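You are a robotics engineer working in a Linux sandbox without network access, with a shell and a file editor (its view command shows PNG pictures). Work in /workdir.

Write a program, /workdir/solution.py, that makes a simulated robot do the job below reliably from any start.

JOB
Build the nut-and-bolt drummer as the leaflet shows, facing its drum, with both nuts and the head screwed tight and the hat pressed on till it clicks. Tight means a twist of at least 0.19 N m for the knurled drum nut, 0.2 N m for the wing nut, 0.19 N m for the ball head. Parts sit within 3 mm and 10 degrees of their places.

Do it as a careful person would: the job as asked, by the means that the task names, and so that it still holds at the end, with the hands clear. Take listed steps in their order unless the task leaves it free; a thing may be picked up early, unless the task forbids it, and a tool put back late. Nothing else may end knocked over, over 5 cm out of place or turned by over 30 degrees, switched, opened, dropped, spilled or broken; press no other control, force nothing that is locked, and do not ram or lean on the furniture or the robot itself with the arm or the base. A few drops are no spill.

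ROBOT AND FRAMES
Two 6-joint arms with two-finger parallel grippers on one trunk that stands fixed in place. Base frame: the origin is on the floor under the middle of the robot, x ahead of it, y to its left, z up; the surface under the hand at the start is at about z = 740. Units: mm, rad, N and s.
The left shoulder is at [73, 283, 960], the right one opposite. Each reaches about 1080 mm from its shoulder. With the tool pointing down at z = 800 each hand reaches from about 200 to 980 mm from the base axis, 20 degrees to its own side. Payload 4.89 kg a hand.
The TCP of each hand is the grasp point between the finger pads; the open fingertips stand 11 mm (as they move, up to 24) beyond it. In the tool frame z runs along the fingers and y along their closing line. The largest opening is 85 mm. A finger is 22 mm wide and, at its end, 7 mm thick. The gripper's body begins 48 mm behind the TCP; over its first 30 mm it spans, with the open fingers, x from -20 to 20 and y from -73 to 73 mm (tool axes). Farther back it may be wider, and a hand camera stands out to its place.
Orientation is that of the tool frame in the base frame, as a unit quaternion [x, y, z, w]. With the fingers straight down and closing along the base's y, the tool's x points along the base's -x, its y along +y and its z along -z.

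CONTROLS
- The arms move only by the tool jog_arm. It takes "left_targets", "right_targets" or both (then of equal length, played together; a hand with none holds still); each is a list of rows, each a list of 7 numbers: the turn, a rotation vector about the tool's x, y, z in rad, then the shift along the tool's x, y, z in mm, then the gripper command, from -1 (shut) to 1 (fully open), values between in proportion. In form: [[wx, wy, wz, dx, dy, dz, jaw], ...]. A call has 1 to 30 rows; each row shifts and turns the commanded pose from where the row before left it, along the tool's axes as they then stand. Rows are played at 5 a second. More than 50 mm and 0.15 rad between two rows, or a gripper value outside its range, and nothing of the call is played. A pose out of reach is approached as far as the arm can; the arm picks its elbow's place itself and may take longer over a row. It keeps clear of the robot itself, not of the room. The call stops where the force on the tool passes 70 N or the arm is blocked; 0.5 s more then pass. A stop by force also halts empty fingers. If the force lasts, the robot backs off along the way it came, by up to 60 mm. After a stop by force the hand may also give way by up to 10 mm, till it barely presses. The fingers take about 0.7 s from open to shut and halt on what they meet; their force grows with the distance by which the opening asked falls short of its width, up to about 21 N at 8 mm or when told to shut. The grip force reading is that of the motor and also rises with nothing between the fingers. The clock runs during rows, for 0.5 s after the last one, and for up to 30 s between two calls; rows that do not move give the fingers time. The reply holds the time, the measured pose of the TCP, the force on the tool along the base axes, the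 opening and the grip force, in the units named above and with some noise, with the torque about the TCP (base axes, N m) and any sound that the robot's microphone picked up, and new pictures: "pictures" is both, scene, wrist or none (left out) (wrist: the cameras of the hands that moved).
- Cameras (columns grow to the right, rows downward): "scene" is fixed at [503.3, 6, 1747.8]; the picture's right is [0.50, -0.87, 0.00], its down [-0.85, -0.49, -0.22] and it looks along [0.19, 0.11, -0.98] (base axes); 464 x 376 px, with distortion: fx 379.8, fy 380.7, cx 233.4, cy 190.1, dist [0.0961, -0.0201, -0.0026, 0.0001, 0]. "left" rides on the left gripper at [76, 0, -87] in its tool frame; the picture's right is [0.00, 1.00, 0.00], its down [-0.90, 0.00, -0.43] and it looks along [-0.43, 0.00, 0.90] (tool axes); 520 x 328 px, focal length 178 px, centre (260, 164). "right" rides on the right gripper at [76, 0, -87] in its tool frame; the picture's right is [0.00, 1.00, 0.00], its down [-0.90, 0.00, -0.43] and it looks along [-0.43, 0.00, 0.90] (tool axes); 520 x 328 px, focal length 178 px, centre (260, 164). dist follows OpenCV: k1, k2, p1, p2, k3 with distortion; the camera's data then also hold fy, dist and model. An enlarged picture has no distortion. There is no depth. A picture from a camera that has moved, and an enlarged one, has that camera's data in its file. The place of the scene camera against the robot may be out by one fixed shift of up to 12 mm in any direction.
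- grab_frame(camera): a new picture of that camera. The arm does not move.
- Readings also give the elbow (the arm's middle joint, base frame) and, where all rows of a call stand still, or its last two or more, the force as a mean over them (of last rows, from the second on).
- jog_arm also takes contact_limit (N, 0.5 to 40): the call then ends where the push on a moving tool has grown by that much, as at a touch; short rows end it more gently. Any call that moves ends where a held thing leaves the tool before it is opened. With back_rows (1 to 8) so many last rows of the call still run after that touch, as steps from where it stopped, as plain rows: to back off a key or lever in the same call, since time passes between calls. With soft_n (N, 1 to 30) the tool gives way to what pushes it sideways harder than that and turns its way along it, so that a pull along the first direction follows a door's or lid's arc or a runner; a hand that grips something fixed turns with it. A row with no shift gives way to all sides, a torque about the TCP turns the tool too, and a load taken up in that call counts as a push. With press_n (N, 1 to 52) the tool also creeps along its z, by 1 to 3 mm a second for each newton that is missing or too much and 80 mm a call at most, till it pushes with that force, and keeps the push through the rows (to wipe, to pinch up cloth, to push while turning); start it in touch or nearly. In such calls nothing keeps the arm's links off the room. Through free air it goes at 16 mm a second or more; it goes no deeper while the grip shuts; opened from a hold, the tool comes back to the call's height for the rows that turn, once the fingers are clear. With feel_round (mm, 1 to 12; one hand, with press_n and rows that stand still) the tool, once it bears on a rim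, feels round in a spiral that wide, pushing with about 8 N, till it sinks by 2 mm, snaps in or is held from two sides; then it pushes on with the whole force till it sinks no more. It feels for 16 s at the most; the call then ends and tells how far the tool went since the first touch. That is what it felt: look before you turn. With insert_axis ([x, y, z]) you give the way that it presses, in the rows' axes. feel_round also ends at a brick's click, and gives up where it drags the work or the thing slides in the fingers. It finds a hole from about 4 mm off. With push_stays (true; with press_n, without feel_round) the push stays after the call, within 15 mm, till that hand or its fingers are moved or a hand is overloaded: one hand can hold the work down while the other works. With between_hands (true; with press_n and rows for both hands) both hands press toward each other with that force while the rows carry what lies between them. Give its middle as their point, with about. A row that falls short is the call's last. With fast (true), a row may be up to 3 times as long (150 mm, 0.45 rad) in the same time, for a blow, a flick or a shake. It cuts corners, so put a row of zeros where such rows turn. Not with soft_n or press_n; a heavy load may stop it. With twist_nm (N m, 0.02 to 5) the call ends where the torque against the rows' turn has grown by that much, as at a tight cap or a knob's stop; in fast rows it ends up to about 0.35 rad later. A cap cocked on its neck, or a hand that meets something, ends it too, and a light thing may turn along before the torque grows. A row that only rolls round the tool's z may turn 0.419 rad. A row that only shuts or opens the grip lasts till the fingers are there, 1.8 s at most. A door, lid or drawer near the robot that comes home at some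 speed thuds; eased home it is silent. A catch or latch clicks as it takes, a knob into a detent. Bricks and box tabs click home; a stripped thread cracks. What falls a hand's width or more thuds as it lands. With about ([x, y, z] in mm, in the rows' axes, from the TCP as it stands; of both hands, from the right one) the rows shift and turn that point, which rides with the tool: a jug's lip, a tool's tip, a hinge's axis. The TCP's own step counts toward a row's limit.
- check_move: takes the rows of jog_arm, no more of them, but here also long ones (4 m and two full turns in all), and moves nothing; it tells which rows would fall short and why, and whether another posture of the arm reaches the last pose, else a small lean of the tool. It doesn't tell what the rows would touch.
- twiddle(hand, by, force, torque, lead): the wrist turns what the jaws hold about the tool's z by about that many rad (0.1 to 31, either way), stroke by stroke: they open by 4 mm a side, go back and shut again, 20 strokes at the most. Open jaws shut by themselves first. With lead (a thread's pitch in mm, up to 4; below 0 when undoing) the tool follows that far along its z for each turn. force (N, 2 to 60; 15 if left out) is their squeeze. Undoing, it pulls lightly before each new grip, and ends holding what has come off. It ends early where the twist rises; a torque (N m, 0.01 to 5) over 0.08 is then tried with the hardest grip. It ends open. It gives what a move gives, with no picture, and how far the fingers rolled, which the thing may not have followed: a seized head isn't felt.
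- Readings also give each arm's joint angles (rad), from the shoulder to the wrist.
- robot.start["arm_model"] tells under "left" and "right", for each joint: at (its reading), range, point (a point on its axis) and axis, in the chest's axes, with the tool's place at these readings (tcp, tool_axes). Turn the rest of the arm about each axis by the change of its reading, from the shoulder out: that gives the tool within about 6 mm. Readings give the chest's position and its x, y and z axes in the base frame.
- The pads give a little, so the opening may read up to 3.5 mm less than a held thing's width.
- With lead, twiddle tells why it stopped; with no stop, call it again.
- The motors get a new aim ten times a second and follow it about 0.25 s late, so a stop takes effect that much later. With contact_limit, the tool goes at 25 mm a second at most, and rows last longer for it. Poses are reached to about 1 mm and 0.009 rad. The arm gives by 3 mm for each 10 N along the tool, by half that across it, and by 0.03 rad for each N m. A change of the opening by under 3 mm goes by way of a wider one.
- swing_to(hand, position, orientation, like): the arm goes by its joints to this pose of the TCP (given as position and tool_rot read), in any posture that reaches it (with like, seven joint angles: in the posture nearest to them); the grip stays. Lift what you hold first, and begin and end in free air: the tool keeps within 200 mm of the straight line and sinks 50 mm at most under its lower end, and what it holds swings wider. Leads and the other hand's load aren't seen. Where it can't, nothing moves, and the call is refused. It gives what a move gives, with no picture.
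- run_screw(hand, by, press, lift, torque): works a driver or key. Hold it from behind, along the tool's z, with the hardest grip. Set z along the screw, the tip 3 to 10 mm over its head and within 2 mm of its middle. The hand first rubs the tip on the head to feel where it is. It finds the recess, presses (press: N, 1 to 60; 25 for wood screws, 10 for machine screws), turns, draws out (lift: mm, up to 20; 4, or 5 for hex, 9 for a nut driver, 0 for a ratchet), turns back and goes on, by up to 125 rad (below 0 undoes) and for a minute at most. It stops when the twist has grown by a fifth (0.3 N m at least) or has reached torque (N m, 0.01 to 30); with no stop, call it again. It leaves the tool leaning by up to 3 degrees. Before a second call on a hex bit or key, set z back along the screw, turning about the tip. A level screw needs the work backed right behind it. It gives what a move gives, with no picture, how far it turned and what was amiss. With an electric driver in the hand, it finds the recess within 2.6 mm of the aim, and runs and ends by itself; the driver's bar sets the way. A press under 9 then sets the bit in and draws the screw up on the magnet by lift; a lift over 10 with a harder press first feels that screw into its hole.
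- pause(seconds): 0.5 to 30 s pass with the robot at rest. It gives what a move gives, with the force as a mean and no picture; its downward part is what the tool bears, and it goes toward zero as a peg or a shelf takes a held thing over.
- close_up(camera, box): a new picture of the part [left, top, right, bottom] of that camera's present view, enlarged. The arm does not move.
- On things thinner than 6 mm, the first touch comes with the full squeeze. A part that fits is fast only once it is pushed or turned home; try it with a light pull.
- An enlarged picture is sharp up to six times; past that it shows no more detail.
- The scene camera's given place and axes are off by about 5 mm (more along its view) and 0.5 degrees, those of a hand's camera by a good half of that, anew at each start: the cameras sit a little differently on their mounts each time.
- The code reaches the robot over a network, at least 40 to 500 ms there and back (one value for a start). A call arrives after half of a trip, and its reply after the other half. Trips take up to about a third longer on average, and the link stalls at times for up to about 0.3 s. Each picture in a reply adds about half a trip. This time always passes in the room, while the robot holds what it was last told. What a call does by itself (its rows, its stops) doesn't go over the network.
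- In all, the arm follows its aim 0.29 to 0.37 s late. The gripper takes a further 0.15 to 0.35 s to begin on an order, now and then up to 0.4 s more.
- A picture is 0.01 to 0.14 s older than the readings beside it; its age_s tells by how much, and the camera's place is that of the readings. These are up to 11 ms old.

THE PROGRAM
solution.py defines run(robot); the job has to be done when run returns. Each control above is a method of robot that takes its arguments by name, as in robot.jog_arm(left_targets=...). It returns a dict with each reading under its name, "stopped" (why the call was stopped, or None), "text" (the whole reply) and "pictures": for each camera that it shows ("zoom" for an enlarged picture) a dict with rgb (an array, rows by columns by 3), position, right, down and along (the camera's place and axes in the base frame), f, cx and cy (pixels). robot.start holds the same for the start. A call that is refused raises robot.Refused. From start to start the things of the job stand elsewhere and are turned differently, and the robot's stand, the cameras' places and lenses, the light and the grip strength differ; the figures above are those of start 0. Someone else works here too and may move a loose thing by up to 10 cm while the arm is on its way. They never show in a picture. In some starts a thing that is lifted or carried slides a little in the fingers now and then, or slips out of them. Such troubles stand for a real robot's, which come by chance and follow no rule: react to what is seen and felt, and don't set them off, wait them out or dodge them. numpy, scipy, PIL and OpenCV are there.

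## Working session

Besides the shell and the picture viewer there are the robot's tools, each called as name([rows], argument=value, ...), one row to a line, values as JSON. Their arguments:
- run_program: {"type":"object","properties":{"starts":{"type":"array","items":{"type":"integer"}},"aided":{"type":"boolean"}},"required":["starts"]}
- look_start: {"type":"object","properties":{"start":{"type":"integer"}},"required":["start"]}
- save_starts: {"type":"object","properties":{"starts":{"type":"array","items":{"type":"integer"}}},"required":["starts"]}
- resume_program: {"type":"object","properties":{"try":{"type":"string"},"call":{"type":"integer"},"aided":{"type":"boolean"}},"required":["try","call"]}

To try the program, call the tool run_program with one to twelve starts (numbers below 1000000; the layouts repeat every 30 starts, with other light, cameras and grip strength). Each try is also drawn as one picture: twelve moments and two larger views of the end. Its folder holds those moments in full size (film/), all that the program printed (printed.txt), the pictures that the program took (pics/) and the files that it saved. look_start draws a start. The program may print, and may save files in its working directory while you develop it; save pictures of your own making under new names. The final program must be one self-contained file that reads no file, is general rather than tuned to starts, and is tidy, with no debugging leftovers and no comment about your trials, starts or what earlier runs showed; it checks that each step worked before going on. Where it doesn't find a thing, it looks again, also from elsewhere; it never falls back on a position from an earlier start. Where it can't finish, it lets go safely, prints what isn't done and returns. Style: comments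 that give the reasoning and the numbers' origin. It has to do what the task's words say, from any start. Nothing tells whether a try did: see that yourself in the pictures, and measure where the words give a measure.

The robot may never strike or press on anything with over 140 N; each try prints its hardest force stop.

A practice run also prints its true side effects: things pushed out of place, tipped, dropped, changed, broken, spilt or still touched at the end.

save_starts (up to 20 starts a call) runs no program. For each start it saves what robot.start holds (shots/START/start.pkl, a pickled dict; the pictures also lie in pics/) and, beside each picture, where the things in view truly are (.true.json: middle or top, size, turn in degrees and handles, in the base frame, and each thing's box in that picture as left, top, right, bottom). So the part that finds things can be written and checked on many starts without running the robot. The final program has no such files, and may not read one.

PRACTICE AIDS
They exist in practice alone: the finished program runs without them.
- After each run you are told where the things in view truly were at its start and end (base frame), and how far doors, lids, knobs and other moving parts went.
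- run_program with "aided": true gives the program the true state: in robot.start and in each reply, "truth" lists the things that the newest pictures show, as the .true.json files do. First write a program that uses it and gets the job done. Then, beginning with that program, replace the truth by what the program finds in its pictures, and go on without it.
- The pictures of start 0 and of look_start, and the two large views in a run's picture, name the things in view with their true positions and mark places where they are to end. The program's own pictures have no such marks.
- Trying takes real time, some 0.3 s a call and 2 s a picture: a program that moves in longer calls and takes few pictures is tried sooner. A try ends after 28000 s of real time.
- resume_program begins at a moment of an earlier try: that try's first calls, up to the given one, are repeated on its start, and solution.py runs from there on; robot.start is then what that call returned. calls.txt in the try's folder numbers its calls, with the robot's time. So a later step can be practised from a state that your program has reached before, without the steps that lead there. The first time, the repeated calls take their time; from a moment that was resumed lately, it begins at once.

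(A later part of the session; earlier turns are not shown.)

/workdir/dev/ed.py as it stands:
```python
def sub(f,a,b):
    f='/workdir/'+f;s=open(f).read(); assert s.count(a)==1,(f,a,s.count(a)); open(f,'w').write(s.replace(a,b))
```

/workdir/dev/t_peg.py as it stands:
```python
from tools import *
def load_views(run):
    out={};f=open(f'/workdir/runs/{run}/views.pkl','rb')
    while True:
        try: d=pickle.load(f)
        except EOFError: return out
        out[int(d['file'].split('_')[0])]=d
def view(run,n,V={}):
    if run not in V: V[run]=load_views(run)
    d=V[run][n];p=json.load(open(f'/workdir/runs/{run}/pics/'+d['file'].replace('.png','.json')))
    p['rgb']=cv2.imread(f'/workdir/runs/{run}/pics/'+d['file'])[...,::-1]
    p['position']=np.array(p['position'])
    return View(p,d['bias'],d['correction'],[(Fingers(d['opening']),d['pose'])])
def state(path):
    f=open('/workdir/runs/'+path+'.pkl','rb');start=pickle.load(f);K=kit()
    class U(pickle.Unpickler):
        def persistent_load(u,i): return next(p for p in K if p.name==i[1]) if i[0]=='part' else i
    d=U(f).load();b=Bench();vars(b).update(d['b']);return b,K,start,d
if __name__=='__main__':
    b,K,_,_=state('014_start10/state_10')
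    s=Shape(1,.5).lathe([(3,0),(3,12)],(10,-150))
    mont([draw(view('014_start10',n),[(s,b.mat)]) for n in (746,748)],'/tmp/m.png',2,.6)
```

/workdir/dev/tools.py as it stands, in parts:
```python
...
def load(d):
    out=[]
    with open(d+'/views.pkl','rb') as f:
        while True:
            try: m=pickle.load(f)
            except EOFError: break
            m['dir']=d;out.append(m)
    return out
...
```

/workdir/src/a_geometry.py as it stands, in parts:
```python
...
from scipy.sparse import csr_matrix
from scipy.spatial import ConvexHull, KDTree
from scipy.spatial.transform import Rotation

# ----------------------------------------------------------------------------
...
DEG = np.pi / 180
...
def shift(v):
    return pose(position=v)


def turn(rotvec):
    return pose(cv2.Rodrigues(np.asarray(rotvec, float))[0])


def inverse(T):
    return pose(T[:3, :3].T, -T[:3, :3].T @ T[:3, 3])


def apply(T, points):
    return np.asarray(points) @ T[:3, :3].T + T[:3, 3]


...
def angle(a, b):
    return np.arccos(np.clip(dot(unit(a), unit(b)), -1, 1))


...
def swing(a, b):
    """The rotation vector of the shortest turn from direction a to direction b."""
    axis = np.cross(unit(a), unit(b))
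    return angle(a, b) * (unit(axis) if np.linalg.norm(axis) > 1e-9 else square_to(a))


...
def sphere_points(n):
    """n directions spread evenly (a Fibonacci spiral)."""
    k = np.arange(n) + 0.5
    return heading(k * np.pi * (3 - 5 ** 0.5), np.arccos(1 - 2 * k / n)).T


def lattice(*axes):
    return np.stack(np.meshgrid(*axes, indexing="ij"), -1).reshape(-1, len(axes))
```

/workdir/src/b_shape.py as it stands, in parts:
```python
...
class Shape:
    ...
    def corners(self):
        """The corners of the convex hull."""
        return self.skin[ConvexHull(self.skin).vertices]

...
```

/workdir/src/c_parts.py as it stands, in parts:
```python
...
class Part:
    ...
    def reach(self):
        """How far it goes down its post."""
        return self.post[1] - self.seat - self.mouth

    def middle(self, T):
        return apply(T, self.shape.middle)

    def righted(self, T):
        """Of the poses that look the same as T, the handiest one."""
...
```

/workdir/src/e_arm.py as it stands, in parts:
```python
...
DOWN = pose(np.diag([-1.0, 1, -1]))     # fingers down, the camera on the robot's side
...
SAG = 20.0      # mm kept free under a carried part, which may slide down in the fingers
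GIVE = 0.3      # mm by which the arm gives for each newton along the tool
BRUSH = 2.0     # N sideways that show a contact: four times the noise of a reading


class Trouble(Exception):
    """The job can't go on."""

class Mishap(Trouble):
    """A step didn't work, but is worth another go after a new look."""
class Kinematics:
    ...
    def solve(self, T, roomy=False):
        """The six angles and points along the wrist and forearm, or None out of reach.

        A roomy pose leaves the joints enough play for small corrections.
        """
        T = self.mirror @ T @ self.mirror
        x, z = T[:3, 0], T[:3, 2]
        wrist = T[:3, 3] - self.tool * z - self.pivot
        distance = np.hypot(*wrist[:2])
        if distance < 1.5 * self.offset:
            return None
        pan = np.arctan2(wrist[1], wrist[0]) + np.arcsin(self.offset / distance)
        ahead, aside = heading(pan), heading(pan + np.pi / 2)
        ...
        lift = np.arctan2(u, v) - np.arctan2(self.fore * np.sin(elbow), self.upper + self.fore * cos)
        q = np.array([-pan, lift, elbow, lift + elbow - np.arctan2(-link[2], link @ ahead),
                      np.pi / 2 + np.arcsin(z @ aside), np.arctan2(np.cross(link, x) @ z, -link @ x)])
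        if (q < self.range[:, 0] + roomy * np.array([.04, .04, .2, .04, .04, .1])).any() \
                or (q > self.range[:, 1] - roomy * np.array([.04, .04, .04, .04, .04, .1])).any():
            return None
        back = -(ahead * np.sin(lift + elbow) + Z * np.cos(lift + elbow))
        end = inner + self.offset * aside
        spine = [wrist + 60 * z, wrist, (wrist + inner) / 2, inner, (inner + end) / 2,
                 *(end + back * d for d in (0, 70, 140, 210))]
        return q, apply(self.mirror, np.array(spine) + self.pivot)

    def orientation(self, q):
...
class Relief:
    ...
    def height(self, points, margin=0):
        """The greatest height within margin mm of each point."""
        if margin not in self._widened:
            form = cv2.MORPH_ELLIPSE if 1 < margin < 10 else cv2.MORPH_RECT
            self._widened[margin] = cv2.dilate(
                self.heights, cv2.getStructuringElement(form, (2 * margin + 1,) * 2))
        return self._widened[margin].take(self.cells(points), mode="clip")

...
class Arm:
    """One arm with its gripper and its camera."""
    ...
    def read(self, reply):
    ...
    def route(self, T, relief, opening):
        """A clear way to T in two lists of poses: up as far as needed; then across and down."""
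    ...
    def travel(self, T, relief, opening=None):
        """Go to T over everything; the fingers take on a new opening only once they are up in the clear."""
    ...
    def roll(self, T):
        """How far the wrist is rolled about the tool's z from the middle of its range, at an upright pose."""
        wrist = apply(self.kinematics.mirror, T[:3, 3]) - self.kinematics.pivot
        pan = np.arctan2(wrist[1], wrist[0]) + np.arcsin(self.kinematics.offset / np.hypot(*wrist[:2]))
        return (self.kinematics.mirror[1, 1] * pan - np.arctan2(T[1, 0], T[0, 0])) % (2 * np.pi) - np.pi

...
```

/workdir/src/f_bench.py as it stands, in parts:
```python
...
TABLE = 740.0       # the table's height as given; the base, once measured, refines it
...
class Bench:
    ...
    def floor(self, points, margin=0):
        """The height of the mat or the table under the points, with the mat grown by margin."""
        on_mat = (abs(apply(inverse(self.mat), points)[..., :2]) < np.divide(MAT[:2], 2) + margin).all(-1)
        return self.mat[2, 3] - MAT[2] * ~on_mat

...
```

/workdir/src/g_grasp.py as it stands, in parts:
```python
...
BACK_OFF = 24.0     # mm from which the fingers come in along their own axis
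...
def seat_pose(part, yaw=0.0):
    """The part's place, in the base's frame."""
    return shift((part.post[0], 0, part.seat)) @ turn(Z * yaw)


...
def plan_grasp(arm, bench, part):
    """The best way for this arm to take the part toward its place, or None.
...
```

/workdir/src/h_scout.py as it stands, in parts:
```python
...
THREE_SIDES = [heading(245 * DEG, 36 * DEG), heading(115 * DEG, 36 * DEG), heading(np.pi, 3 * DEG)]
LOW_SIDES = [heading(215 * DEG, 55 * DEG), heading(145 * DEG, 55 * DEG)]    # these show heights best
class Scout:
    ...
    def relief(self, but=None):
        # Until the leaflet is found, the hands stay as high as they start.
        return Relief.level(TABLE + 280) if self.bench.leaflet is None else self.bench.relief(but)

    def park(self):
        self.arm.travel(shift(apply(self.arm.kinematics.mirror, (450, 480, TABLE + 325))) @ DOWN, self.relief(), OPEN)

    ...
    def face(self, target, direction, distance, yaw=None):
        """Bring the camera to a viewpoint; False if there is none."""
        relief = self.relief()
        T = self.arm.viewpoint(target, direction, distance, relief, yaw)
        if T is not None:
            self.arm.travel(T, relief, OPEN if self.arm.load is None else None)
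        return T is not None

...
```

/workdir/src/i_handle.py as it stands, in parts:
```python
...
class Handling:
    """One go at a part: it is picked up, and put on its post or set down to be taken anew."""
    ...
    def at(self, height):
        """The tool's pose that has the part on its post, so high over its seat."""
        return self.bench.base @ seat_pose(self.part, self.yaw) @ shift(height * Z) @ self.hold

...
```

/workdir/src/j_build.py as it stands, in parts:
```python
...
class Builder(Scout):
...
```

```bash
cd /workdir && head -5 runs/033_start23/calls.txt; wc -l runs/033_start2[34]/calls.txt; grep -h "clear way\|falls short" runs/0[23]*/log.txt | sort | uniq -c | head -20; grep -l "clear way\|falls short" runs/0[23]*/log.txt; cat dev/rec.py
```

```text
1 3.1 s jog_arm
2 5.4 s jog_arm
3 5.6 s grab_frame
4 9.0 s jog_arm
5 9.2 s close_up
 1030 runs/033_start23/calls.txt
 1201 runs/033_start24/calls.txt
 2231 total
      1  1727 MISHAP leg piece the right hand falls short
runs/030_start46/log.txt

# ---- dev recorder ----
import os, pickle, time, traceback
cv2.setNumThreads(1)
_LOG=open('log.txt','w'); _T0=time.time()
np.set_printoptions(precision=2,suppress=True,linewidth=200)
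def log(*a): print('%5.0f'%(time.time()-_T0),*a,file=_LOG,flush=True)
TAG=['']
_look=Arm.look
def _rec(self,points=None,blockers=()):
    v=_look(self,points,blockers)
    f=sorted((x for x in os.listdir('pics') if x.endswith('.png')),key=lambda x:int(x.split('_')[0]))[-1]
    v.file=f
    with open('views.pkl','ab') as o: pickle.dump(dict(file=f,tag=TAG[0],side=self.side,pose=self.pose,opening=self.opening,correction=self.correction,bias=self.bias),o)
    return v
Arm.look=_rec
class Spy:
    def __init__(s,robot): s._r=robot;s.start=robot.start;s.Refused=robot.Refused;s.n=0
    def __getattr__(s,name):
        f=getattr(s._r,name)
        def call(**k):
            s.n+=1;r=f(**k)
            if name in('close_up','grab_frame'): return r
            side=k.get('hand') or ('left' if 'left_targets' in k else 'right')
            o={a:b for a,b in k.items() if 'targets' not in a and a!='hand'}
            extra=r['text'].split('chest axes')[-1].split('\n',1)[1:] if 'chest axes' in r['text'] else [r['text']]
            g=lambda x:r.get(side+'_'+x)
            with open('calls.log','a') as F: print(s.n,'t',r.get('time'),name,side[0],len(k.get(side+'_targets',[])),o or '','p',g('position'),'o',g('opening'),g('finger_force'),'F',g('wrist_force'),'M',g('wrist_torque'),'q',g('joint angles'),' '.join(extra).replace('\n',' | '),file=F)
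            with open('rows.pkl','ab') as F: pickle.dump((s.n,side,k,g('position'),g('tool_rot'),r['stopped'],' '.join(extra)),F)
            return r
        return call
os.makedirs('fits',exist_ok=True)
def show(view,items):
    im=cv2.resize(view.rgb.astype(np.uint8),None,fx=2,fy=2,interpolation=cv2.INTER_CUBIC)
    for shape,T in items:
        for p in (view.outline(shape,T)[1]+.5)*2: cv2.circle(im,(int(p[0]),int(p[1])),1,(255,0,255),-1)
    cv2.imwrite('fits/'+view.file.split('_')[0]+'.jpg',im[...,::-1])
class _P(pickle.Pickler):
    def persistent_id(s,o):
        if isinstance(o,Spy): return ('robot',)
        if isinstance(o,Part): return ('part',o.name)
        if isinstance(o,Arm): return ('arm',o.side)
        if isinstance(o,Plan): return ('plan',vars(o))
def save(s,name,**extra):
    r=s.arm.robot
    with open('state_%s.pkl'%name,'wb') as f:
        pickle.dump({k:v for k,v in s.start0.items()},f)
        _P(f).dump(dict(s={k:v for k,v in vars(s).items() if k not in('bench','start0')},b={k:v for k,v in vars(s.bench).items() if 'shape' not in k},arms=[{k:v for k,v in vars(a).items() if k!='kinematics'} for a in s.arms],extra=extra,n=r.n))
    log('SAVED',name,r.n)
def fresh(robot):
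    s=Builder(Spy(robot));s.start0=dict(robot.start);return s
def restore(robot,path):
    r=Spy(robot);f=open('/workdir/runs/'+path+'.pkl','rb');r.start=pickle.load(f);s=Builder(r);s.start0=r.start
    class U(pickle.Unpickler):
        def persistent_load(u,i): return r if i[0]=='robot' else Plan(**i[1]) if i[0]=='plan' else next(p for p in s.parts if p.name==i[1]) if i[0]=='part' else s.arms[i[1]=='right']
    d=U(f).load();vars(s).update(d['s']);vars(s.bench).update(d['b']);r.n=d['n']
    for a,v in zip(s.arms,d['arms']):
        vars(a).update(v)
        if a.side+'_position' in robot.start: a.read(robot.start)
        if 'commanded' not in v: a.commanded=a.pose
    return s,d['extra']
def tru(s,*names):
    r=s.arm.robot.grab_frame(camera=s.arm.side)
    for t in r.get('truth') or []:
        if any(n in t['name'] for n in names): log('   TRUTH',{k:v for k,v in t.items() if k not in('box','size','boxes')})
```

```bash
cd /workdir && cat src/c_parts.py | sed -n 1,215p; cat dev/tools.py | head -30; cat dev/truth.py
```

```text
# ----------------------------------------------------------------------------
# The kit. Sizes were measured by fitting these shapes to close-ups. Each part's
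# z runs up its bore from its underside; its x is the way the drummer faces.
# ----------------------------------------------------------------------------

FIGURE, DRUM, CYMBAL = (-55.0, 106.0), (12.0, 54.0), (60.0, 87.0)   # posts: x on the base, height
PLATE, SHOULDER = 8.0, 96.4     # tops of the base plate and of the figure post's square stretch
PLATE_HALF = (79.7, 35.8)       # half its length and width
HEAD_PEG = (FIGURE[0], 129.4)   # the hat's post, once the head is on
LEAFLET_LEAN = shift(5 * Z) @ turn(-Y * 60 * DEG)
MAT = (245.0, 600.0, 11.0)      # depth, width, thickness
PEGS = [(-70, 245, 9, 36), (20, 255, 9, 38), (0, 135, 5, 12), (75, 90, 3, 8),   # x, y, radius, height
        (10, -150, 3, 15), (-70, -235, 7, 12), (15, -235, 7, 14)]


def plate(shape):
    return shape.prism(rectangle(-1, 1, -1, 1) * PLATE_HALF, 0, 7.6)    # its rounded edges look 0.4 mm lower


def base_shape():
    shape = Shape(1.0, 1.0).prism(regular(4, 7.9) + (FIGURE[0], 0), 7.6, SHOULDER)
    for (x, top), foot in ((FIGURE, SHOULDER), (DRUM, 7.6), (CYMBAL, 7.6)):
        shape.lathe([(2.95, foot), (2.95, top - 1.76), (2.0, top)], (x, 0))
    shape.weight = 0.25     # the plate's edges are rounded, so they are less exact
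    return plate(shape)


def solid():
    return Shape(1.0, 0.7)


def hub():
    """The hex nut with the square hole that the legs and the arms are fixed to."""
    return solid().prism(regular(6, 21.4), 0, 12.05).prism(regular(4, 8.7), 0, 12.05, bore=True)


def leg_shape():
    shape = hub()
    for side in np.array([(1, 1, 1), (1, -1, 1)]):
        shape.wire(side * [(8, 4.57, 6.75), (29.78, 15.21, 6.5), (30.22, 17.06, -22)], 2.64)
        shape.ball(side * (34.68, 17.98, -22.89), (7.26, 4.53, 2.95))
    return shape


def arm_shape():
    shape = hub()
    for *limb, hand, tip in ([(1.9, 10, 6.9), (13.9, 24.2, -2.9), (32.8, 19.2, -8.2), (56, 17.7, -26.1)],
                             [(1.9, -10, 6.9), (12.1, -23.8, -3.2), (31.6, -19, -11), (55.1, -16.1, -29.1)]):
        shape.wire([*limb, hand], 2.26).ball(hand, 3.8).wire([hand, tip], 1.15)
    return shape


def spring_shape():
    t = np.linspace(0, 1, 109)      # nine coils of twelve straight bits each
    helix = 8.13 * heading(18 * np.pi * t, np.pi / 2 + 0 * t).T + np.outer(1.84 + 34.4 * t, Z)
    shape = solid().wire(helix[:13], 1.84).wire(helix[-13:], 1.84)
    # The inner coils all look alike, so the ends and the outline must decide the pose.
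    shape.weight = 1.5
    shape.cone(3 * Z, 35 * Z, 9.8, 9.8)
    shape.weight = 0.2
    return shape.wire(helix[12:-12], 1.84)


def wing_shape():
    shape = solid().lathe([(6.5, 0), (6.5, 10.1)]).drill(6.5, 0, 10.1)
    wing = np.array([(6, 1.8), (12, 5.2), (16.25, 14.05), (13.85, 17.7), (8.95, 15.9), (6, 10.45)])
    for side in (1, -1):
        shape.prism(wing * (side, 1), -1.31, 1.31, turn(X * np.pi / 2))
    return shape


def head_shape():
    return solid().lathe([(6.93, 0), (6.93, 6)]).circle(3.05 * Z, 6.93).circle(0 * Z, 3.15) \
        .ball(14.55 * Z, 13.43, 0, 25.5).circle(25.5 * Z, 7.77).lathe([(2.95, 22), (2.95, 30.8), (2.2, 31.4)])


def hat_shape():
    return solid().lathe([(15.98, 0), (15.98, 1.53)]).prism(regular(6, 18.18), 1.53, 8.19) \
        .lathe([(9.5, 8.2), (8.69, 11.5), (5, 13.3), (0.5, 14)]).circle(0 * Z, 3.2)


def knurled_shape():
    shape = solid().lathe([(7.1, 0), (7.1, 5), (12.1, 5), (12.1, 13.93)]).drill(6.45, 0, 13.93)
    shape.weight = 0.4      # the ridges only show where they catch the light
    for ridge in regular(24, 24.3):
        shape.line((*ridge, 5), (*ridge, 13.93))
    return shape


def stool_shape():
    return solid().prism(regular(6, 23.8), 0, 28).drill(11.9, 0, 28)


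def drum_shape():
    return solid().lathe([(20.96, 0), (20.96, 35.9), (19.3, 35.9), (19.3, 3)]).drill(7, 0, 3)


def skin_shape():
    return solid().lathe([(22, 0), (22, 3)]).drill(7, 0, 3)


def tube_shape():
    return solid().lathe([(6, 0), (6, 70)]).drill(7, 0, 70)


def cymbal_shape():
    return solid().lathe([(5.5, 3.7), (8, 2.4), (14, 0.5), (24, 0.5), (8, 3.4), (5.5, 4.7)]).drill(7, 3.7, 4.7)


def mat_shape():
    """The mat, from the middle of its top, with its fixed wooden pegs."""
    shape = Shape(4.0, 2.0).prism(rectangle(-MAT[0] / 2, MAT[0] / 2, -MAT[1] / 2, MAT[1] / 2), -MAT[2], 0)
    for x, y, radius, height in PEGS:
        shape.lathe([(radius, 0), (radius, height)], (x, y))
    return shape


def leaflet_shape():
    """An A3 board that leans back, from the table under the middle of its lower edge."""
    shape = Shape(6.0, 4.0).prism(rectangle(0, 297, -210, 210), -1, 0, LEAFLET_LEAN)
    shape.weight = 0        # the room under it has no edges, but is out of sight
    return shape.prism([(0, -8), (148, -8), (148, 260), (0, 3)], -209, 209, turn(X * np.pi / 2))


class Pinch(NamedTuple):
    """A place where the pads can meet a part."""

    frame: np.ndarray   # its y is the closing line, and the pads touch along its z
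    width: float
    length: float       # of the line of touch
    shaky: float = 0.0  # a cost, where the part could twist out
    skew: float = 0.0   # how far each pad's line of touch lies to one side of the closing line


def waist(width, z0, z1, azimuths=range(0, 180, 15), x=0.0, **flaws):
    """Pinches across the bore, where the pads touch the part from z0 up to z1."""
    return [Pinch(shift((x, 0, (z0 + z1) / 2)) @ turn(Z * (a - 90) * DEG), width, z1 - z0, **flaws) for a in azimuths]


def ends(height, diameter):
    """The pinch along the bore, for a part that lies too close beside something."""
    return [Pinch(shift(Z * height / 2) @ turn(X * np.pi / 2), height, diameter, 0.5)]


FLATS = (0, 60, 120)


@dataclass(eq=False)
class Part:
    name: str
    shape: Shape
    post: tuple
    seat: float                 # height of its underside over the mat once it is in place
    pinches: list               # the firmest comes first
    fold: int = 0               # how often it looks the same in a full turn (0: round)
    yaws: tuple = tuple(range(0, 360, 15))      # the ways it may face once it is in place
    reversible: bool = False    # both ends are alike
    mouth: float = 0.0          # height of the bore's lower end over its underside
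    thin: bool = False          # lying flat, its rim is too low for the fingertips
    twist: float = 0.0          # N m that make it tight, if it is screwed on
    snaps: bool = False         # it is pressed on till it clicks

    @cached_property
    def stencils(self):
        return Stencils(self.shape, self.fold)

    @cached_property
    def cloud(self):
        """About 1500 points of its surface."""
        return self.shape.skin[::len(self.shape.skin) // 1500 + 1]

    @property
    def reach(self):
        """How far it goes down its post."""
        return self.post[1] - self.seat - self.mouth

    def middle(self, T):
        return apply(T, self.shape.middle)

    def righted(self, T):
        """Of the poses that look the same as T, the handiest one."""
        if self.reversible and T[2, 2] < 0.3 * T[0, 2]:     # its higher or nearer end is named its top
            T = T @ turn_about(self.shape.middle, X * np.pi)
        if self.fold:
            return T
        # One pinch of a round part is to run along the mat's edge if it stands, and level if it lies.
        azimuth, tilt = np.arctan2(T[1, 2], T[0, 2]), angle(T[:3, 2], Z)
        return shift(T[:3, 3]) @ turn(Z * azimuth) @ turn(Y * tilt) @ turn(-Z * azimuth * (tilt < 15 * DEG))


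def kit():
    """The parts in the order of the leaflet's steps 2 to 13."""
    round_the_ball = [Pinch(shift(14.55 * Z) @ turn(Z * a * DEG) @ turn(X * 25 * DEG), 26.9, 0, 0.3)
                      for a in range(0, 360, 30)]
    by_the_hub = waist(21.4, 0, 12, FLATS) + ends(12, 21)
    return [
        Part("copper drum", drum_shape(), DRUM, 8, waist(42, 0, 36) + ends(36, 40)),
        Part("drum skin", skin_shape(), DRUM, 44, waist(44, 0, 3), reversible=True),
        Part("knurled drum nut", knurled_shape(), DRUM, 47, waist(24.4, 5, 14) + ends(14, 14), twist=0.19),
        Part("cymbal tube", tube_shape(), CYMBAL, 8, waist(12, 0, 70) + ends(70, 12), reversible=True),
        Part("cymbal", cymbal_shape(), CYMBAL, 75, waist(48, 0, 1), mouth=3, thin=True),
        Part("wing nut", wing_shape(), CYMBAL, 80, waist(13, 0, 9.8, [90]) + waist(2.6, 12, 16.5, [90])
             + waist(32.5, 14, 14, [0], shaky=2), fold=2, twist=0.2),
        Part("long stool nut", stool_shape(), FIGURE, 8, waist(23.8, 0, 28, FLATS) + ends(28, 23)
             + waist(27.5, 0, 28, (30, 90, 150), shaky=0.5), fold=6, yaws=tuple(range(0, 360, 60)), reversible=True),
        Part("leg piece", leg_shape(), FIGURE, 36, by_the_hub + waist(24.7, 0, 12, [90]), fold=1, yaws=(0,)),
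        Part("body spring", spring_shape(), FIGURE, 48, waist(20, 2, 36) + ends(38, 16), fold=1, reversible=True),
        Part("arm piece", arm_shape(), FIGURE, 86, by_the_hub + waist(52.9, -3, -3, [89], x=13, shaky=1),
             fold=1, yaws=(0,)),
        Part("ball head", head_shape(), FIGURE, 98, waist(26.9, 14.55, 14.55) + round_the_ball + ends(31.4, 4),
             twist=0.19),
        Part("hat", hat_shape(), HEAD_PEG, 123.5, waist(18.6, 1.5, 8.2, FLATS) + waist(32, 0, 1.5),
             fold=6, yaws=tuple(range(0, 360, 60)), snaps=True)]
import os;os.environ["OPENBLAS_NUM_THREADS"]="1"
import sys,glob,pickle,json,time
sys.path.insert(0,'/workdir');sys.path.insert(0,'/workdir/dev')
from mont import mont
from truth import truth,matc
for _f in sorted(glob.glob('/workdir/src/*.py')): exec(compile(open(_f).read(),_f,'exec'))
np.set_printoptions(precision=2,suppress=True,linewidth=170)
def draw(view,items,up=2,crop=None):
    im=cv2.resize(view.rgb.astype(np.uint8),None,fx=up,fy=up,interpolation=cv2.INTER_CUBIC)
    allp=[]
    for shape,T in items:
        px=view.outline(shape,T)[1];allp.append(px)
        for p in (px+.5)*up: 
            cv2.circle(im,(int(p[0]),int(p[1])),1,(255,0,255),-1)
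    if crop:
        allp=np.vstack(allp) if allp else allp
        c=(allp.min(0)+allp.max(0))/2*up if len(allp) else view.size/2*up
        im=cv2.getRectSubPix(im,(crop,crop),(float(int(c[0]))+.5,float(int(c[1]))+.5))
    return im
def vec6(x): return shift(x[3:])@turn(np.array(x[:3])*.01)
def bundle(make,par,obs,poses,cams=None,reaches=(3,2,2,1,1,.7,.7,.5),fixed=(),verbose=True,pw=.05):
    """obs: (view, pose key, cam key or None). par dict. poses dict key->T, cams dict key->T (optimised)."""
    cams=cams or {}
    names=[k for k in par if k not in fixed]
    for reach in reaches:
        shape=make(**par); pert=[]
        for k in names:
            for e in (1e-3,-1e-3):
                s=make(**{**par,k:par[k]+e})
                if len(s.creases)==len(shape.creases) and len(s.rings)==len(shape.rings): break
import json,numpy as np
def truth(i):
    d={}
    for c in ('scene','left','right'):
        for t in json.load(open(f'/workdir/shots/{i%30}/pics/000_{c}.true.json'))['things']:
            d[t['name']]=t
    return d
def matc(d): return np.array(d['cymbal tube']['centre'][:2])+[-10,150]
```

```bash
cd /workdir && cat > /tmp/e1.py <<'E'
import sys;sys.path.insert(0,'/workdir/dev')
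from ed import sub
sub('src/a_geometry.py','from scipy.spatial import ConvexHull, KDTree\n','from scipy.spatial import ConvexHull, KDTree\nfrom scipy.spatial.distance import cdist\n')
sub('src/e_arm.py','''BRUSH = 2.0     # N sideways that show a contact: four times the noise of a reading
''','''BRUSH = 2.0     # N sideways that show a contact: four times the noise of a reading
PARKED = np.array([450, 480, 1065])     # where the left hand waits: as high as it starts, and beside the work
# The hand's outermost points in the tool frame: the open fingertips, their linkage and the camera.
OUTLINE = np.vstack([lattice((-11, 11), (-50, 50), [11]), lattice((-17, 17), (-74, 74), (-31, -95)), (85, 0, -95)])
''')
sub('src/e_arm.py','''        """The six angles and points along the wrist and forearm, or None out of reach.

        A roomy pose leaves the joints enough play for small corrections.
''','''        """The six angles and points along the wrist and forearm, or None where the arm can't be.

        A roomy pose leaves enough play for small corrections.
''')
sub('src/e_arm.py','''        spine = [wrist + 60 * z, wrist, (wrist + inner) / 2, inner, (inner + end) / 2,
                 *(end + back * d for d in (0, 70, 140, 210))]
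        return q, apply(self.mirror, np.array(spine) + self.pivot)
''','''        spine = self.pivot + np.array([wrist + 60 * z, wrist, (wrist + inner) / 2, inner, (inner + end) / 2,
                                       *(end + back * d for d in (0, 70, 140, 210))])
        # Nothing keeps fingers that open from jamming against the robot. So even wide open they must
        # clear their own wrist and forearm (55 mm from the axis) and the waiting hand (97 mm from its axis).
        hand = apply(T, OUTLINE)
        own = self.pivot + np.vstack([np.linspace(inner, end, 8), np.linspace(end, end + 300 * back, 16)])
        other = PARKED * (1, -1, 1) + np.outer(np.arange(0, 300, 40), Z)
        if min(cdist(hand, own).min() - 55, cdist(hand, other).min() - 97,
               cdist(spine, other).min() - 55 - 97) < (20 if roomy else 6):
            return None
        return q, apply(self.mirror, spine)
''')
sub('src/h_scout.py','(450, 480, TABLE + 325)','PARKED')
E
cp -r src bak/src033; python3 /tmp/e1.py
cat > dev/t_mc.py <<'E'
import sys,os
from t_peg import *
if len(sys.argv)>3:
    for _f in sorted(glob.glob(sys.argv[3]+'/*.py')): exec(compile(open(_f).read(),_f,'exec'))
def teleport(self,T,relief,opening=None):
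    self.route(T,relief,opening or self.opening)
    self.pose=self.commanded=T
    if opening: self.opening=self.aim=opening
Arm.travel=teleport
runs=sorted(glob.glob('/workdir/runs/03[12]*/state_11.pkl'))
for seed in range(int(sys.argv[1]),int(sys.argv[2])):
    rng=np.random.default_rng(seed);k=int(rng.integers(12));run=runs[rng.integers(len(runs))].split('/')[3]
    b,K,start,d=state(f'{run}/state_{k}');p=K[k]
    class R: pass
    R.start=start;s=Builder(R);s.bench=b;s.parts=K;s.calibrated=set(s.arms)
    for a in s.arms: a.pose=a.commanded=shift(apply(a.kinematics.mirror,(450,480,1065)))@DOWN
    rel=b.relief(but=p)
    # a random stable pose at a random free place
    ups=np.vstack([Z,-Z,sphere_points(4000)]);near=KDTree(ups).query(ups,20)[1];h=((p.shape.centroid-p.shape.corners)@ups.T).max(0);rest=near[np.arange(len(ups)),h[near].argmin(1)]
    for _ in range(7): rest=rest[rest]
    up=ups[rest[0 if rng.random()<.35 else rng.integers(4002)]]
    while True:
        place=apply(b.mat,rng.uniform((-220,-330,0),(150,330,0)));place[2]=b.floor(place)
        r=int(p.shape.radius)
        if rel.height(place[None],r+3)[0]<place[2]+1 and b.floor(place,-r)==place[2]: break
    T=turn(Z*rng.uniform(0,6.3))@turn(swing(up,Z));T=shift(place-(*p.middle(T)[:2],(p.shape.corners@up).min()))@T
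    T=b.loose[p]=p.righted(T);stage='plan';t0=time.time();info=''
    try:
        plans=[(pl.cost,a.side,a,pl) for a in s.arms if (pl:=plan_grasp(a,b,p))]
        if not plans: raise Mishap('no plan')
        _,_,arm,pl=min(plans,key=lambda x:x[:2]);s.arm=arm;info='%s %.2f %d lean %d %d'%(arm.side,pl.cost,pl.final,angle((T@pl.hold)[:3,2],-Z)/DEG,angle((pl.goal@pl.hold)[:3,2],-Z)/DEG)
        stage='face';n=sum(s.face(p.middle(T),x,210) for x in THREE_SIDES);info+=' n%d'%n
        stage='pick';arm.travel(T@pl.hold@shift(-BACK_OFF*Z),b.relief(),pl.opening)
        arm.pose=arm.commanded=shift(20*Z)@T@pl.hold;arm.opening=pl.width;arm.load=apply(inverse(pl.hold),p.cloud);H=Handling(s,p,pl);del b.loose[p]
        stage='carry'
        if pl.final:
            if p.twist: H.yaw+=arm.roll(H.at(0))+1.2
            arm.travel(H.at(p.reach+p.mouth+SAG+2),b.relief());b.built[p]=seat_pose(p,H.yaw)
        else: arm.travel(shift(20*Z)@pl.goal@pl.hold,b.relief());b.loose[p]=pl.goal
        arm.load=None;arm.opening=pl.opening;arm.pose=arm.commanded=pl.goal@pl.hold@shift(-BACK_OFF*Z)
        stage='after';n=sum(s.face(p.middle(pl.goal),x,200) for x in (LOW_SIDES if pl.final else THREE_SIDES));info+=' n%d'%n
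        stage='park';s.park();stage='OK'
    except Mishap as m: stage='FAIL '+stage+' '+str(m)
    print(seed,p.name,p.middle(T).round(),'tilt %d'%(angle(T[:3,2],Z)/DEG),info,stage,'%.0fs'%(time.time()-t0),flush=True)
E
cd dev; (timeout 550 python3 t_mc.py 0 150 > /tmp/mc_new.txt 2>&1 &) ; timeout 550 python3 t_mc.py 0 150 /workdir/bak/src033 > /tmp/mc_old.txt 2>&1; sleep 2; wc -l /tmp/mc_*.txt; grep -v OK /tmp/mc_old.txt; echo; grep -v OK /tmp/mc_new.txt
```

```text
  116 /tmp/mc_new.txt
  119 /tmp/mc_old.txt
  235 total
```

```bash
cd /workdir; diff <(sed 's/ [0-9]*s$//' /tmp/mc_old.txt) <(sed 's/ [0-9]*s$//' /tmp/mc_new.txt); head -40 /tmp/mc_new.txt
```

```text
14c14
< 13 ball head [499. -59. 754.] tilt 58 left 2.99 1 lean 58 0 n3 n2 OK
---
> 13 ball head [499. -59. 754.] tilt 58 right 2.99 1 lean 58 0 n3 n2 OK
68c68
< 67 arm piece [454. 403. 746.] tilt 25 right 1.42 1 lean 14 15 n3 n2 OK
---
> 67 arm piece [454. 403. 746.] tilt 25 left 1.57 1 lean 14 30 n3 n2 OK
88c88
< 87 leg piece [ 488. -343.  756.] tilt 92 left 5.37 0 lean 2 49 n3 n3 OK
---
> 87 leg piece [ 488. -343.  756.] tilt 92 right 5.37 0 lean 2 49 n3 n3 OK
113c113
< 112 knurled drum nut [ 526. -301.  752.] tilt 89 left 4.72 0 lean 29 36 n3 n3 OK
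---
> 112 knurled drum nut [ 526. -301.  752.] tilt 89 right 4.72 0 lean 29 36 n3 n3 OK
117,119d116
< 116 knurled drum nut [706. -92. 760.] tilt 44 left 4.01 0 lean 17 29 n3 n3 OK
< 117 drum skin [536.  20. 741.] tilt 0 left 5.79 1 lean 0 0 n3 n2 OK
< 118 cymbal [671. -69. 753.] tilt 0 left 6.98 1 lean 0 0 n3 n2 OK
0 ball head [ 485. -390.  756.] tilt 0 right 1.33 1 lean 0 0 n3 n2 OK 5s
1 wing nut [ 777. -130.  759.] tilt 0 right 0.63 1 lean 0 0 n3 n2 OK 2s
2 ball head [ 722. -239.  767.] tilt 0 right 1.33 1 lean 0 0 n3 n2 OK 4s
3 arm piece [520. 291. 745.] tilt 25 left 1.43 1 lean 25 0 n3 n2 OK 2s
4 body spring [450.  51. 758.] tilt 10 left 0.43 1 lean 10 0 n3 n2 OK 2s
5 body spring [833. -42. 761.] tilt 90 left 2.12 1 lean 30 60 n3 n2 OK 2s
6 wing nut [ 784. -394.  748.] tilt 0 right 4.72 0 lean 14 14 n3 n3 OK 3s
7 hat [473. 142. 747.] tilt 179 left 7.74 0 lean 59 53 n3 n3 OK 3s
8 body spring [ 598. -140.  761.] tilt 89 left 1.84 1 lean 29 60 n3 n2 OK 2s
9 wing nut [692. 165. 760.] tilt 0 left 0.64 1 lean 0 0 n3 n2 OK 2s
10 arm piece [470. 104. 746.] tilt 25 left 2.13 1 lean 14 29 n3 n2 OK 2s
11 drum skin [ 531. -254.  741.] tilt 0 left 5.13 1 lean 0 0 n3 n2 OK 2s
12 leg piece [ 460. -129.  749.] tilt 33 left 0.91 1 lean 18 15 n3 n2 OK 2s
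13 ball head [499. -59. 754.] tilt 58 right 2.99 1 lean 58 0 n3 n2 OK 5s
14 drum skin [ 708. -150.  753.] tilt 0 left 5.66 1 lean 0 0 n3 n2 OK 2s
15 hat [587. 176. 747.] tilt 0 left 0.96 1 lean 0 0 n3 n2 OK 4s
16 long stool nut [ 767. -278.  763.] tilt 90 right 2.02 1 lean 45 44 n3 n2 OK 2s
17 body spring [ 692. -293.  769.] tilt 9 right 0.43 1 lean 9 0 n3 n2 OK 2s
18 ball head [452. 441. 753.] tilt 135 left 7.92 0 lean 30 35 n3 n3 OK 8s
19 leg piece [492. -95. 760.] tilt 110 left 2.29 1 lean 50 60 n3 n2 OK 4s
20 ball head [457. 352. 753.] tilt 116 left 7.09 0 lean 60 50 n3 n3 OK 9s
21 cymbal tube [ 527. -293.  747.] tilt 90 right 2.93 1 lean 45 44 n3 n2 OK 2s
22 arm piece [454. 232. 746.] tilt 25 left 1.42 1 lean 14 15 n3 n2 OK 2s
23 copper drum [613. 230. 762.] tilt 89 left 1.71 1 lean 44 44 n3 n2 OK 3s
24 cymbal [723. 172. 753.] tilt 179 left 11.74 0 lean 44 54 n3 n3 OK 2s
25 long stool nut [591. 302. 753.] tilt 0 left 0.66 1 lean 0 0 n3 n2 OK 2s
26 ball head [495. 170. 755.] tilt 0 left 1.33 1 lean 0 0 n3 n2 OK 2s
27 copper drum [616.  13. 758.] tilt 0 left 0.42 1 lean 0 0 n3 n2 OK 2s
28 leg piece [ 480. -315.  758.] tilt 173 left 6.50 0 lean 21 55 n3 n3 OK 3s
29 hat [735. 317. 746.] tilt 0 left 0.97 1 lean 0 0 n3 n2 OK 3s
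30 drum skin [739. 215. 752.] tilt 0 left 5.13 1 lean 0 0 n3 n2 OK 2s
31 long stool nut [718. -37. 765.] tilt 0 left 0.66 1 lean 0 0 n3 n2 OK 2s
32 ball head [639. 101. 764.] tilt 88 left 6.04 0 lean 45 38 n3 n3 OK 7s
33 ball head [750.  58. 763.] tilt 114 left 7.88 0 lean 28 27 n3 n3 OK 6s
34 copper drum [611.  69. 768.] tilt 0 left 0.42 1 lean 0 0 n3 n2 OK 2s
35 drum skin [ 436. -180.  741.] tilt 0 left 5.13 1 lean 0 0 n3 n2 OK 2s
36 cymbal [718. 277. 752.] tilt 0 left 6.99 1 lean 0 0 n3 n2 OK 2s
37 drum skin [831.   9. 753.] tilt 0 left 5.66 1 lean 0 0 n3 n2 OK 1s
38 knurled drum nut [737. 118. 757.] tilt 0 left 0.57 1 lean 0 0 n3 n2 OK 2s
39 hat [ 526. -248.  747.] tilt 179 left 7.86 0 lean 59 53 n3 n3 OK 3s
```

```bash
cd /workdir && python3 - <<'E'
import json,glob,numpy as np
np.set_printoptions(precision=2,suppress=True,linewidth=200)
for run,lo,hi in (('033_start23',.74,.83),('033_start24',.86,1)):
    F=sorted(glob.glob(f'runs/{run}/pics/*.json'),key=lambda x:int(x.split('/')[-1].split('_')[0]))
    print(run,len(F))
    for f in F[int(lo*len(F)):int(hi*len(F))]:
        d=json.load(open(f));p=np.array(d['position']);
        a=np.array(d['along'])+np.array(d['right'])*(d.get('width',520)/2-d['cx'])/d['f']+np.array(d['down'])*(d.get('height',328)/2-d['cy'])/d['f']
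        print(f.split('/')[-1],p.round(),(p+a*(760-p[2])/a[2]).round()[:2],round(d['f']))
E
```

```text
033_start23 431
773_zoom.json [ 697.  178. 1004.] [697.  48.] 483
775_zoom.json [698. 180. 983.] [697.  55.] 484
776_zoom.json [698. 180. 983.] [695.  42.] 334
777_zoom.json [698. 180. 983.] [696. 102.] 742
785_zoom.json [699. 182. 977.] [698.  61.] 484
786_zoom.json [699. 182. 977.] [698.  61.] 484
787_zoom.json [699. 182. 977.] [695.  40.] 321
788_zoom.json [699. 182. 977.] [695. 101.] 701
791_zoom.json [698. 181. 966.] [697.  66.] 484
798_zoom.json [560.  21. 893.] [721. 135.] 735
799_zoom.json [560.  21. 893.] [721.  75.] 295
800_zoom.json [560.  21. 893.] [769. 204.] 536
802_zoom.json [562. 209. 893.] [731.  89.] 612
803_zoom.json [562. 209. 893.] [697. 115.] 277
804_zoom.json [562. 209. 893.] [839.  45.] 409
813_zoom.json [562.  24. 895.] [723. 137.] 727
814_zoom.json [562.  24. 895.] [720.  73.] 292
815_zoom.json [562.  24. 895.] [767. 201.] 532
818_zoom.json [562. 210. 895.] [733.  88.] 611
819_zoom.json [562. 210. 895.] [697. 112.] 282
820_zoom.json [562. 210. 895.] [835.  47.] 416
822_zoom.json [ 643. -140.  938.] [702. -20.] 985
825_zoom.json [645.  84. 940.] [701. -40.] 812
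828_zoom.json [687. -30. 980.] [699. -30.] 928
831_zoom.json [700.  46. 897.] [699. -42.] 828
836_zoom.json [ 648. -144.  940.] [703. -22.] 816
838_zoom.json [648.  78. 938.] [701. -42.] 791
840_zoom.json [683. -30. 980.] [699. -32.] 948
843_zoom.json [677.   3. 903.] [701. -38.] 768
848_zoom.json [ 650.  145. 1014.] [757. 117.] 684
850_zoom.json [646. 146. 992.] [751. 116.] 680
851_zoom.json [646. 146. 992.] [696.  60.] 567
852_zoom.json [646. 146. 992.] [726. 123.] 690
861_zoom.json [651. 146. 987.] [747. 119.] 684
862_zoom.json [650. 146. 987.] [747. 119.] 684
863_zoom.json [651. 146. 987.] [695.  58.] 542
864_zoom.json [650. 146. 987.] [725. 123.] 671
871_zoom.json [651. 147. 978.] [741. 120.] 687
878_zoom.json [563.  39. 931.] [771. 184.] 1068
033_start24 495
1087_zoom.json [811.  41. 968.] [720. 105.] 522
1095_zoom.json [615. -10. 983.] [879. 167.] 1068
1096_zoom.json [615. -10. 983.] [799.  45.] 376
1097_zoom.json [615. -10. 983.] [812. 119.] 733
1099_zoom.json [612. 179. 981.] [876. -16.] 971
1100_zoom.json [612. 179. 981.] [787.  -3.] 443
1101_zoom.json [612. 179. 981.] [796.  39.] 728
1103_zoom.json [ 570. -188.  918.] [619. -86.] 1068
1105_zoom.json [572.  36. 920.] [618. -76.] 890
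1107_zoom.json [613. -77. 957.] [619. -76.] 993
1110_zoom.json [548. -72. 881.] [615. -76.] 953
1119_zoom.json [614.  -9. 997.] [888. 191.] 1068
1120_zoom.json [614. -10. 997.] [755.  28.] 607
1121_zoom.json [614. -10. 997.] [804. 139.] 616
1123_zoom.json [613. 178. 998.] [886. -17.] 1068
1124_zoom.json [613. 178. 998.] [763.   4.] 647
1125_zoom.json [613. 178. 998.] [803.  31.] 615
1127_zoom.json [ 586.  330. 1130.] [581. 343.] 447
1129_zoom.json [ 758.  326. 1136.] [751. 343.] 451
1131_zoom.json [ 752.  130. 1132.] [751. 141.] 447
1133_zoom.json [ 586.  129. 1131.] [581. 142.] 447
1135_zoom.json [ 587.  328. 1135.] [581. 342.] 451
1137_zoom.json [ 756.  330. 1133.] [750. 342.] 446
1139_zoom.json [ 817.  340. 1119.] [909. 345.] 464
1141_zoom.json [ 820.  164. 1118.] [909. 149.] 450
1143_zoom.json [ 756.  127. 1132.] [751. 142.] 448
1145_zoom.json [ 586.  127. 1130.] [580. 142.] 443
1148_zoom.json [ 585.  -72. 1132.] [581. -58.] 448
1151_zoom.json [ 755.  -70. 1129.] [766. -56.] 461
1153_zoom.json [ 822. -115. 1112.] [930. -62.] 475
1155_zoom.json [ 820. -288. 1119.] [ 912. -260.] 473
1157_zoom.json [ 756. -270. 1131.] [ 752. -257.] 459
1159_zoom.json [ 583. -271. 1129.] [ 583. -258.] 459
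1161_zoom.json [ 672. -166. 1002.] [771. -22.] 821
1162_zoom.json [ 672. -166. 1002.] [686.  12.] 605
1163_zoom.json [ 672. -166. 1002.] [770.   1.] 817
1165_zoom.json [ 674.  142. 1002.] [772. -41.] 817
1166_zoom.json [ 674.  142. 1002.] [687.   0.] 601
1167_zoom.json [ 674.  142. 1002.] [771. -18.] 815
1169_zoom.json [ 731.  -12. 1059.] [770. -33.] 908
1170_zoom.json [ 731.  -12. 1059.] [688.   5.] 770
1171_zoom.json [ 731.  -12. 1059.] [769. -10.] 906
1173_zoom.json [ 636. -106.  933.] [684.   7.] 1026
1175_zoom.json [632. 120. 926.] [684.   8.] 1015
1177_zoom.json [678.   8. 971.] [684.   7.] 866
1180_zoom.json [587.  58. 863.] [683.  10.] 1002
1185_zoom.json [ 664. -119.  900.] [ 712. -131.] 862
1194_zoom.json [ 660. -243.  929.] [ 711. -133.] 1068
1196_zoom.json [661. -19. 929.] [ 707. -135.] 844
1198_zoom.json [ 698. -128.  971.] [ 706. -130.] 836
1202_zoom.json [660. -78. 896.] [ 712. -132.] 964
1212_zoom.json [ 657. -244.  930.] [ 709. -135.] 1068
1214_zoom.json [658. -20. 928.] [ 705. -136.] 851
1216_zoom.json [ 697. -131.  970.] [ 704. -132.] 830
1219_zoom.json [ 661. -189.  897.] [ 711. -130.] 973
1224_zoom.json [620. 281. 790.] [-1010.  2052.] 818
1232_zoom.json [658.  67. 939.] [713. 183.] 1068
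1234_zoom.json [659. 290. 941.] [711. 165.] 892
1236_zoom.json [700. 180. 981.] [706. 179.] 1016
1239_zoom.json [624. 199. 889.] [698. 192.] 936
1244_zoom.json [ 672.   84. 1019.] [857.  84.] 794
1246_zoom.json [669.  86. 997.] [846.  87.] 792
1247_zoom.json [669.  86. 997.] [754.   9.] 577
1248_zoom.json [669.  86. 997.] [790.  87.] 619
1262_zoom.json [ 614.   -8. 1000.] [887. 189.] 1068
1263_zoom.json [ 614.   -8. 1000.] [755.  29.] 612
1264_zoom.json [ 614.   -8. 1000.] [804. 139.] 622
1266_zoom.json [ 612.  179. 1000.] [885. -14.] 1068
1267_zoom.json [ 612.  179. 1000.] [763.   6.] 652
1268_zoom.json [ 612.  179. 1000.] [804.  33.] 622
```

```bash
cd /workdir && python3 - <<'E'
import json,glob,numpy as np
np.set_printoptions(precision=2,suppress=True,linewidth=200)
for run,lo,hi in (('033_start23',.83,.93),):
    F=sorted(glob.glob(f'runs/{run}/pics/*.json'),key=lambda x:int(x.split('/')[-1].split('_')[0]))
    print(run,len(F))
    for f in F[int(lo*len(F)):int(hi*len(F))]:
        d=json.load(open(f));p=np.array(d['position']);
        a=np.array(d['along'])+np.array(d['right'])*(d.get('width',520)/2-d['cx'])/d['f']+np.array(d['down'])*(d.get('height',328)/2-d['cy'])/d['f']
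        print(f.split('/')[-1],p.round(),(p+a*(760-p[2])/a[2]).round()[:2],round(d['f']))
E
cd dev; sed -i 's/_,_,arm,pl=min(plans,key=lambda x:x\[:2\]);/_,_,arm,pl=min(plans,key=lambda x:x[0]+rng.uniform(0,1.5));/' t_mc.py
(timeout 550 python3 t_mc.py 200 400 > /tmp/mc_new.txt 2>&1 &) ; timeout 550 python3 t_mc.py 400 600 > /tmp/mc_old.txt 2>&1; sleep 2; wc -l /tmp/mc_*.txt; grep -v OK /tmp/mc_old.txt; echo; grep -v OK /tmp/mc_new.txt; grep -h -v "n3 n[23]" /tmp/mc_*.txt
```

```text
033_start23 431
879_zoom.json [563.  39. 931.] [726.  80.] 494
880_zoom.json [563.  39. 931.] [767. 194.] 574
882_zoom.json [561. 225. 933.] [768.  83.] 1068
883_zoom.json [561. 225. 932.] [739.  34.] 486
884_zoom.json [561. 225. 933.] [765.  73.] 576
886_zoom.json [592. 173. 925.] [643. 289.] 598
888_zoom.json [592. 396. 924.] [639. 286.] 590
890_zoom.json [634. 288. 967.] [642. 287.] 588
894_zoom.json [588. 397. 884.] [646. 281.] 552
903_zoom.json [591. 176. 927.] [643. 293.] 492
906_zoom.json [590. 397. 928.] [639. 284.] 601
908_zoom.json [635. 285. 963.] [642. 287.] 566
911_zoom.json [517. 279. 864.] [641. 284.] 543
916_zoom.json [595. 133. 971.] [816.  76.] 452
918_zoom.json [596. 135. 953.] [798.  80.] 452
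919_zoom.json [596. 135. 953.] [723.  54.] 509
920_zoom.json [596. 135. 953.] [743. 130.] 578
926_zoom.json [596. 134. 945.] [790.  81.] 452
927_zoom.json [596. 134. 945.] [790.  81.] 453
928_zoom.json [596. 134. 945.] [727.  52.] 490
929_zoom.json [596. 134. 945.] [746. 132.] 552
935_zoom.json [595. 135. 934.] [779.  86.] 453
941_zoom.json [562.  14. 940.] [786. 178.] 610
942_zoom.json [562.  14. 940.] [723.  89.] 523
943_zoom.json [562.  14. 940.] [763. 201.] 616
945_zoom.json [563. 203. 942.] [782.  46.] 645
946_zoom.json [563. 203. 942.] [737.  45.] 495
947_zoom.json [563. 203. 942.] [761.  89.] 583
950_zoom.json [517. -92. 925.] [570.  22.] 940
953_zoom.json [520. 132. 924.] [569.  21.] 893
955_zoom.json [561.  20. 962.] [571.  21.] 1036
959_zoom.json [493.  22. 878.] [571.  21.] 951
964_zoom.json [711.  54. 990.] [675. 247.] 754
966_zoom.json [711.  55. 972.] [677. 234.] 753
967_zoom.json [711.  55. 972.] [685.  78.] 278
968_zoom.json [711.  56. 972.] [686. 170.] 602
985_zoom.json [563.  39. 983.] [831. 225.] 1043
986_zoom.json [563.  39. 983.] [726.  93.] 411
987_zoom.json [563.  39. 983.] [745. 166.] 766
989_zoom.json [563. 225. 984.] [830.  42.] 1068
990_zoom.json [563. 225. 984.] [701.  79.] 514
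991_zoom.json [563. 225. 984.] [732. 103.] 621
995_zoom.json [770. 150. 991.] [692.  62.] 608
  115 /tmp/mc_new.txt
  110 /tmp/mc_old.txt
  225 total
```

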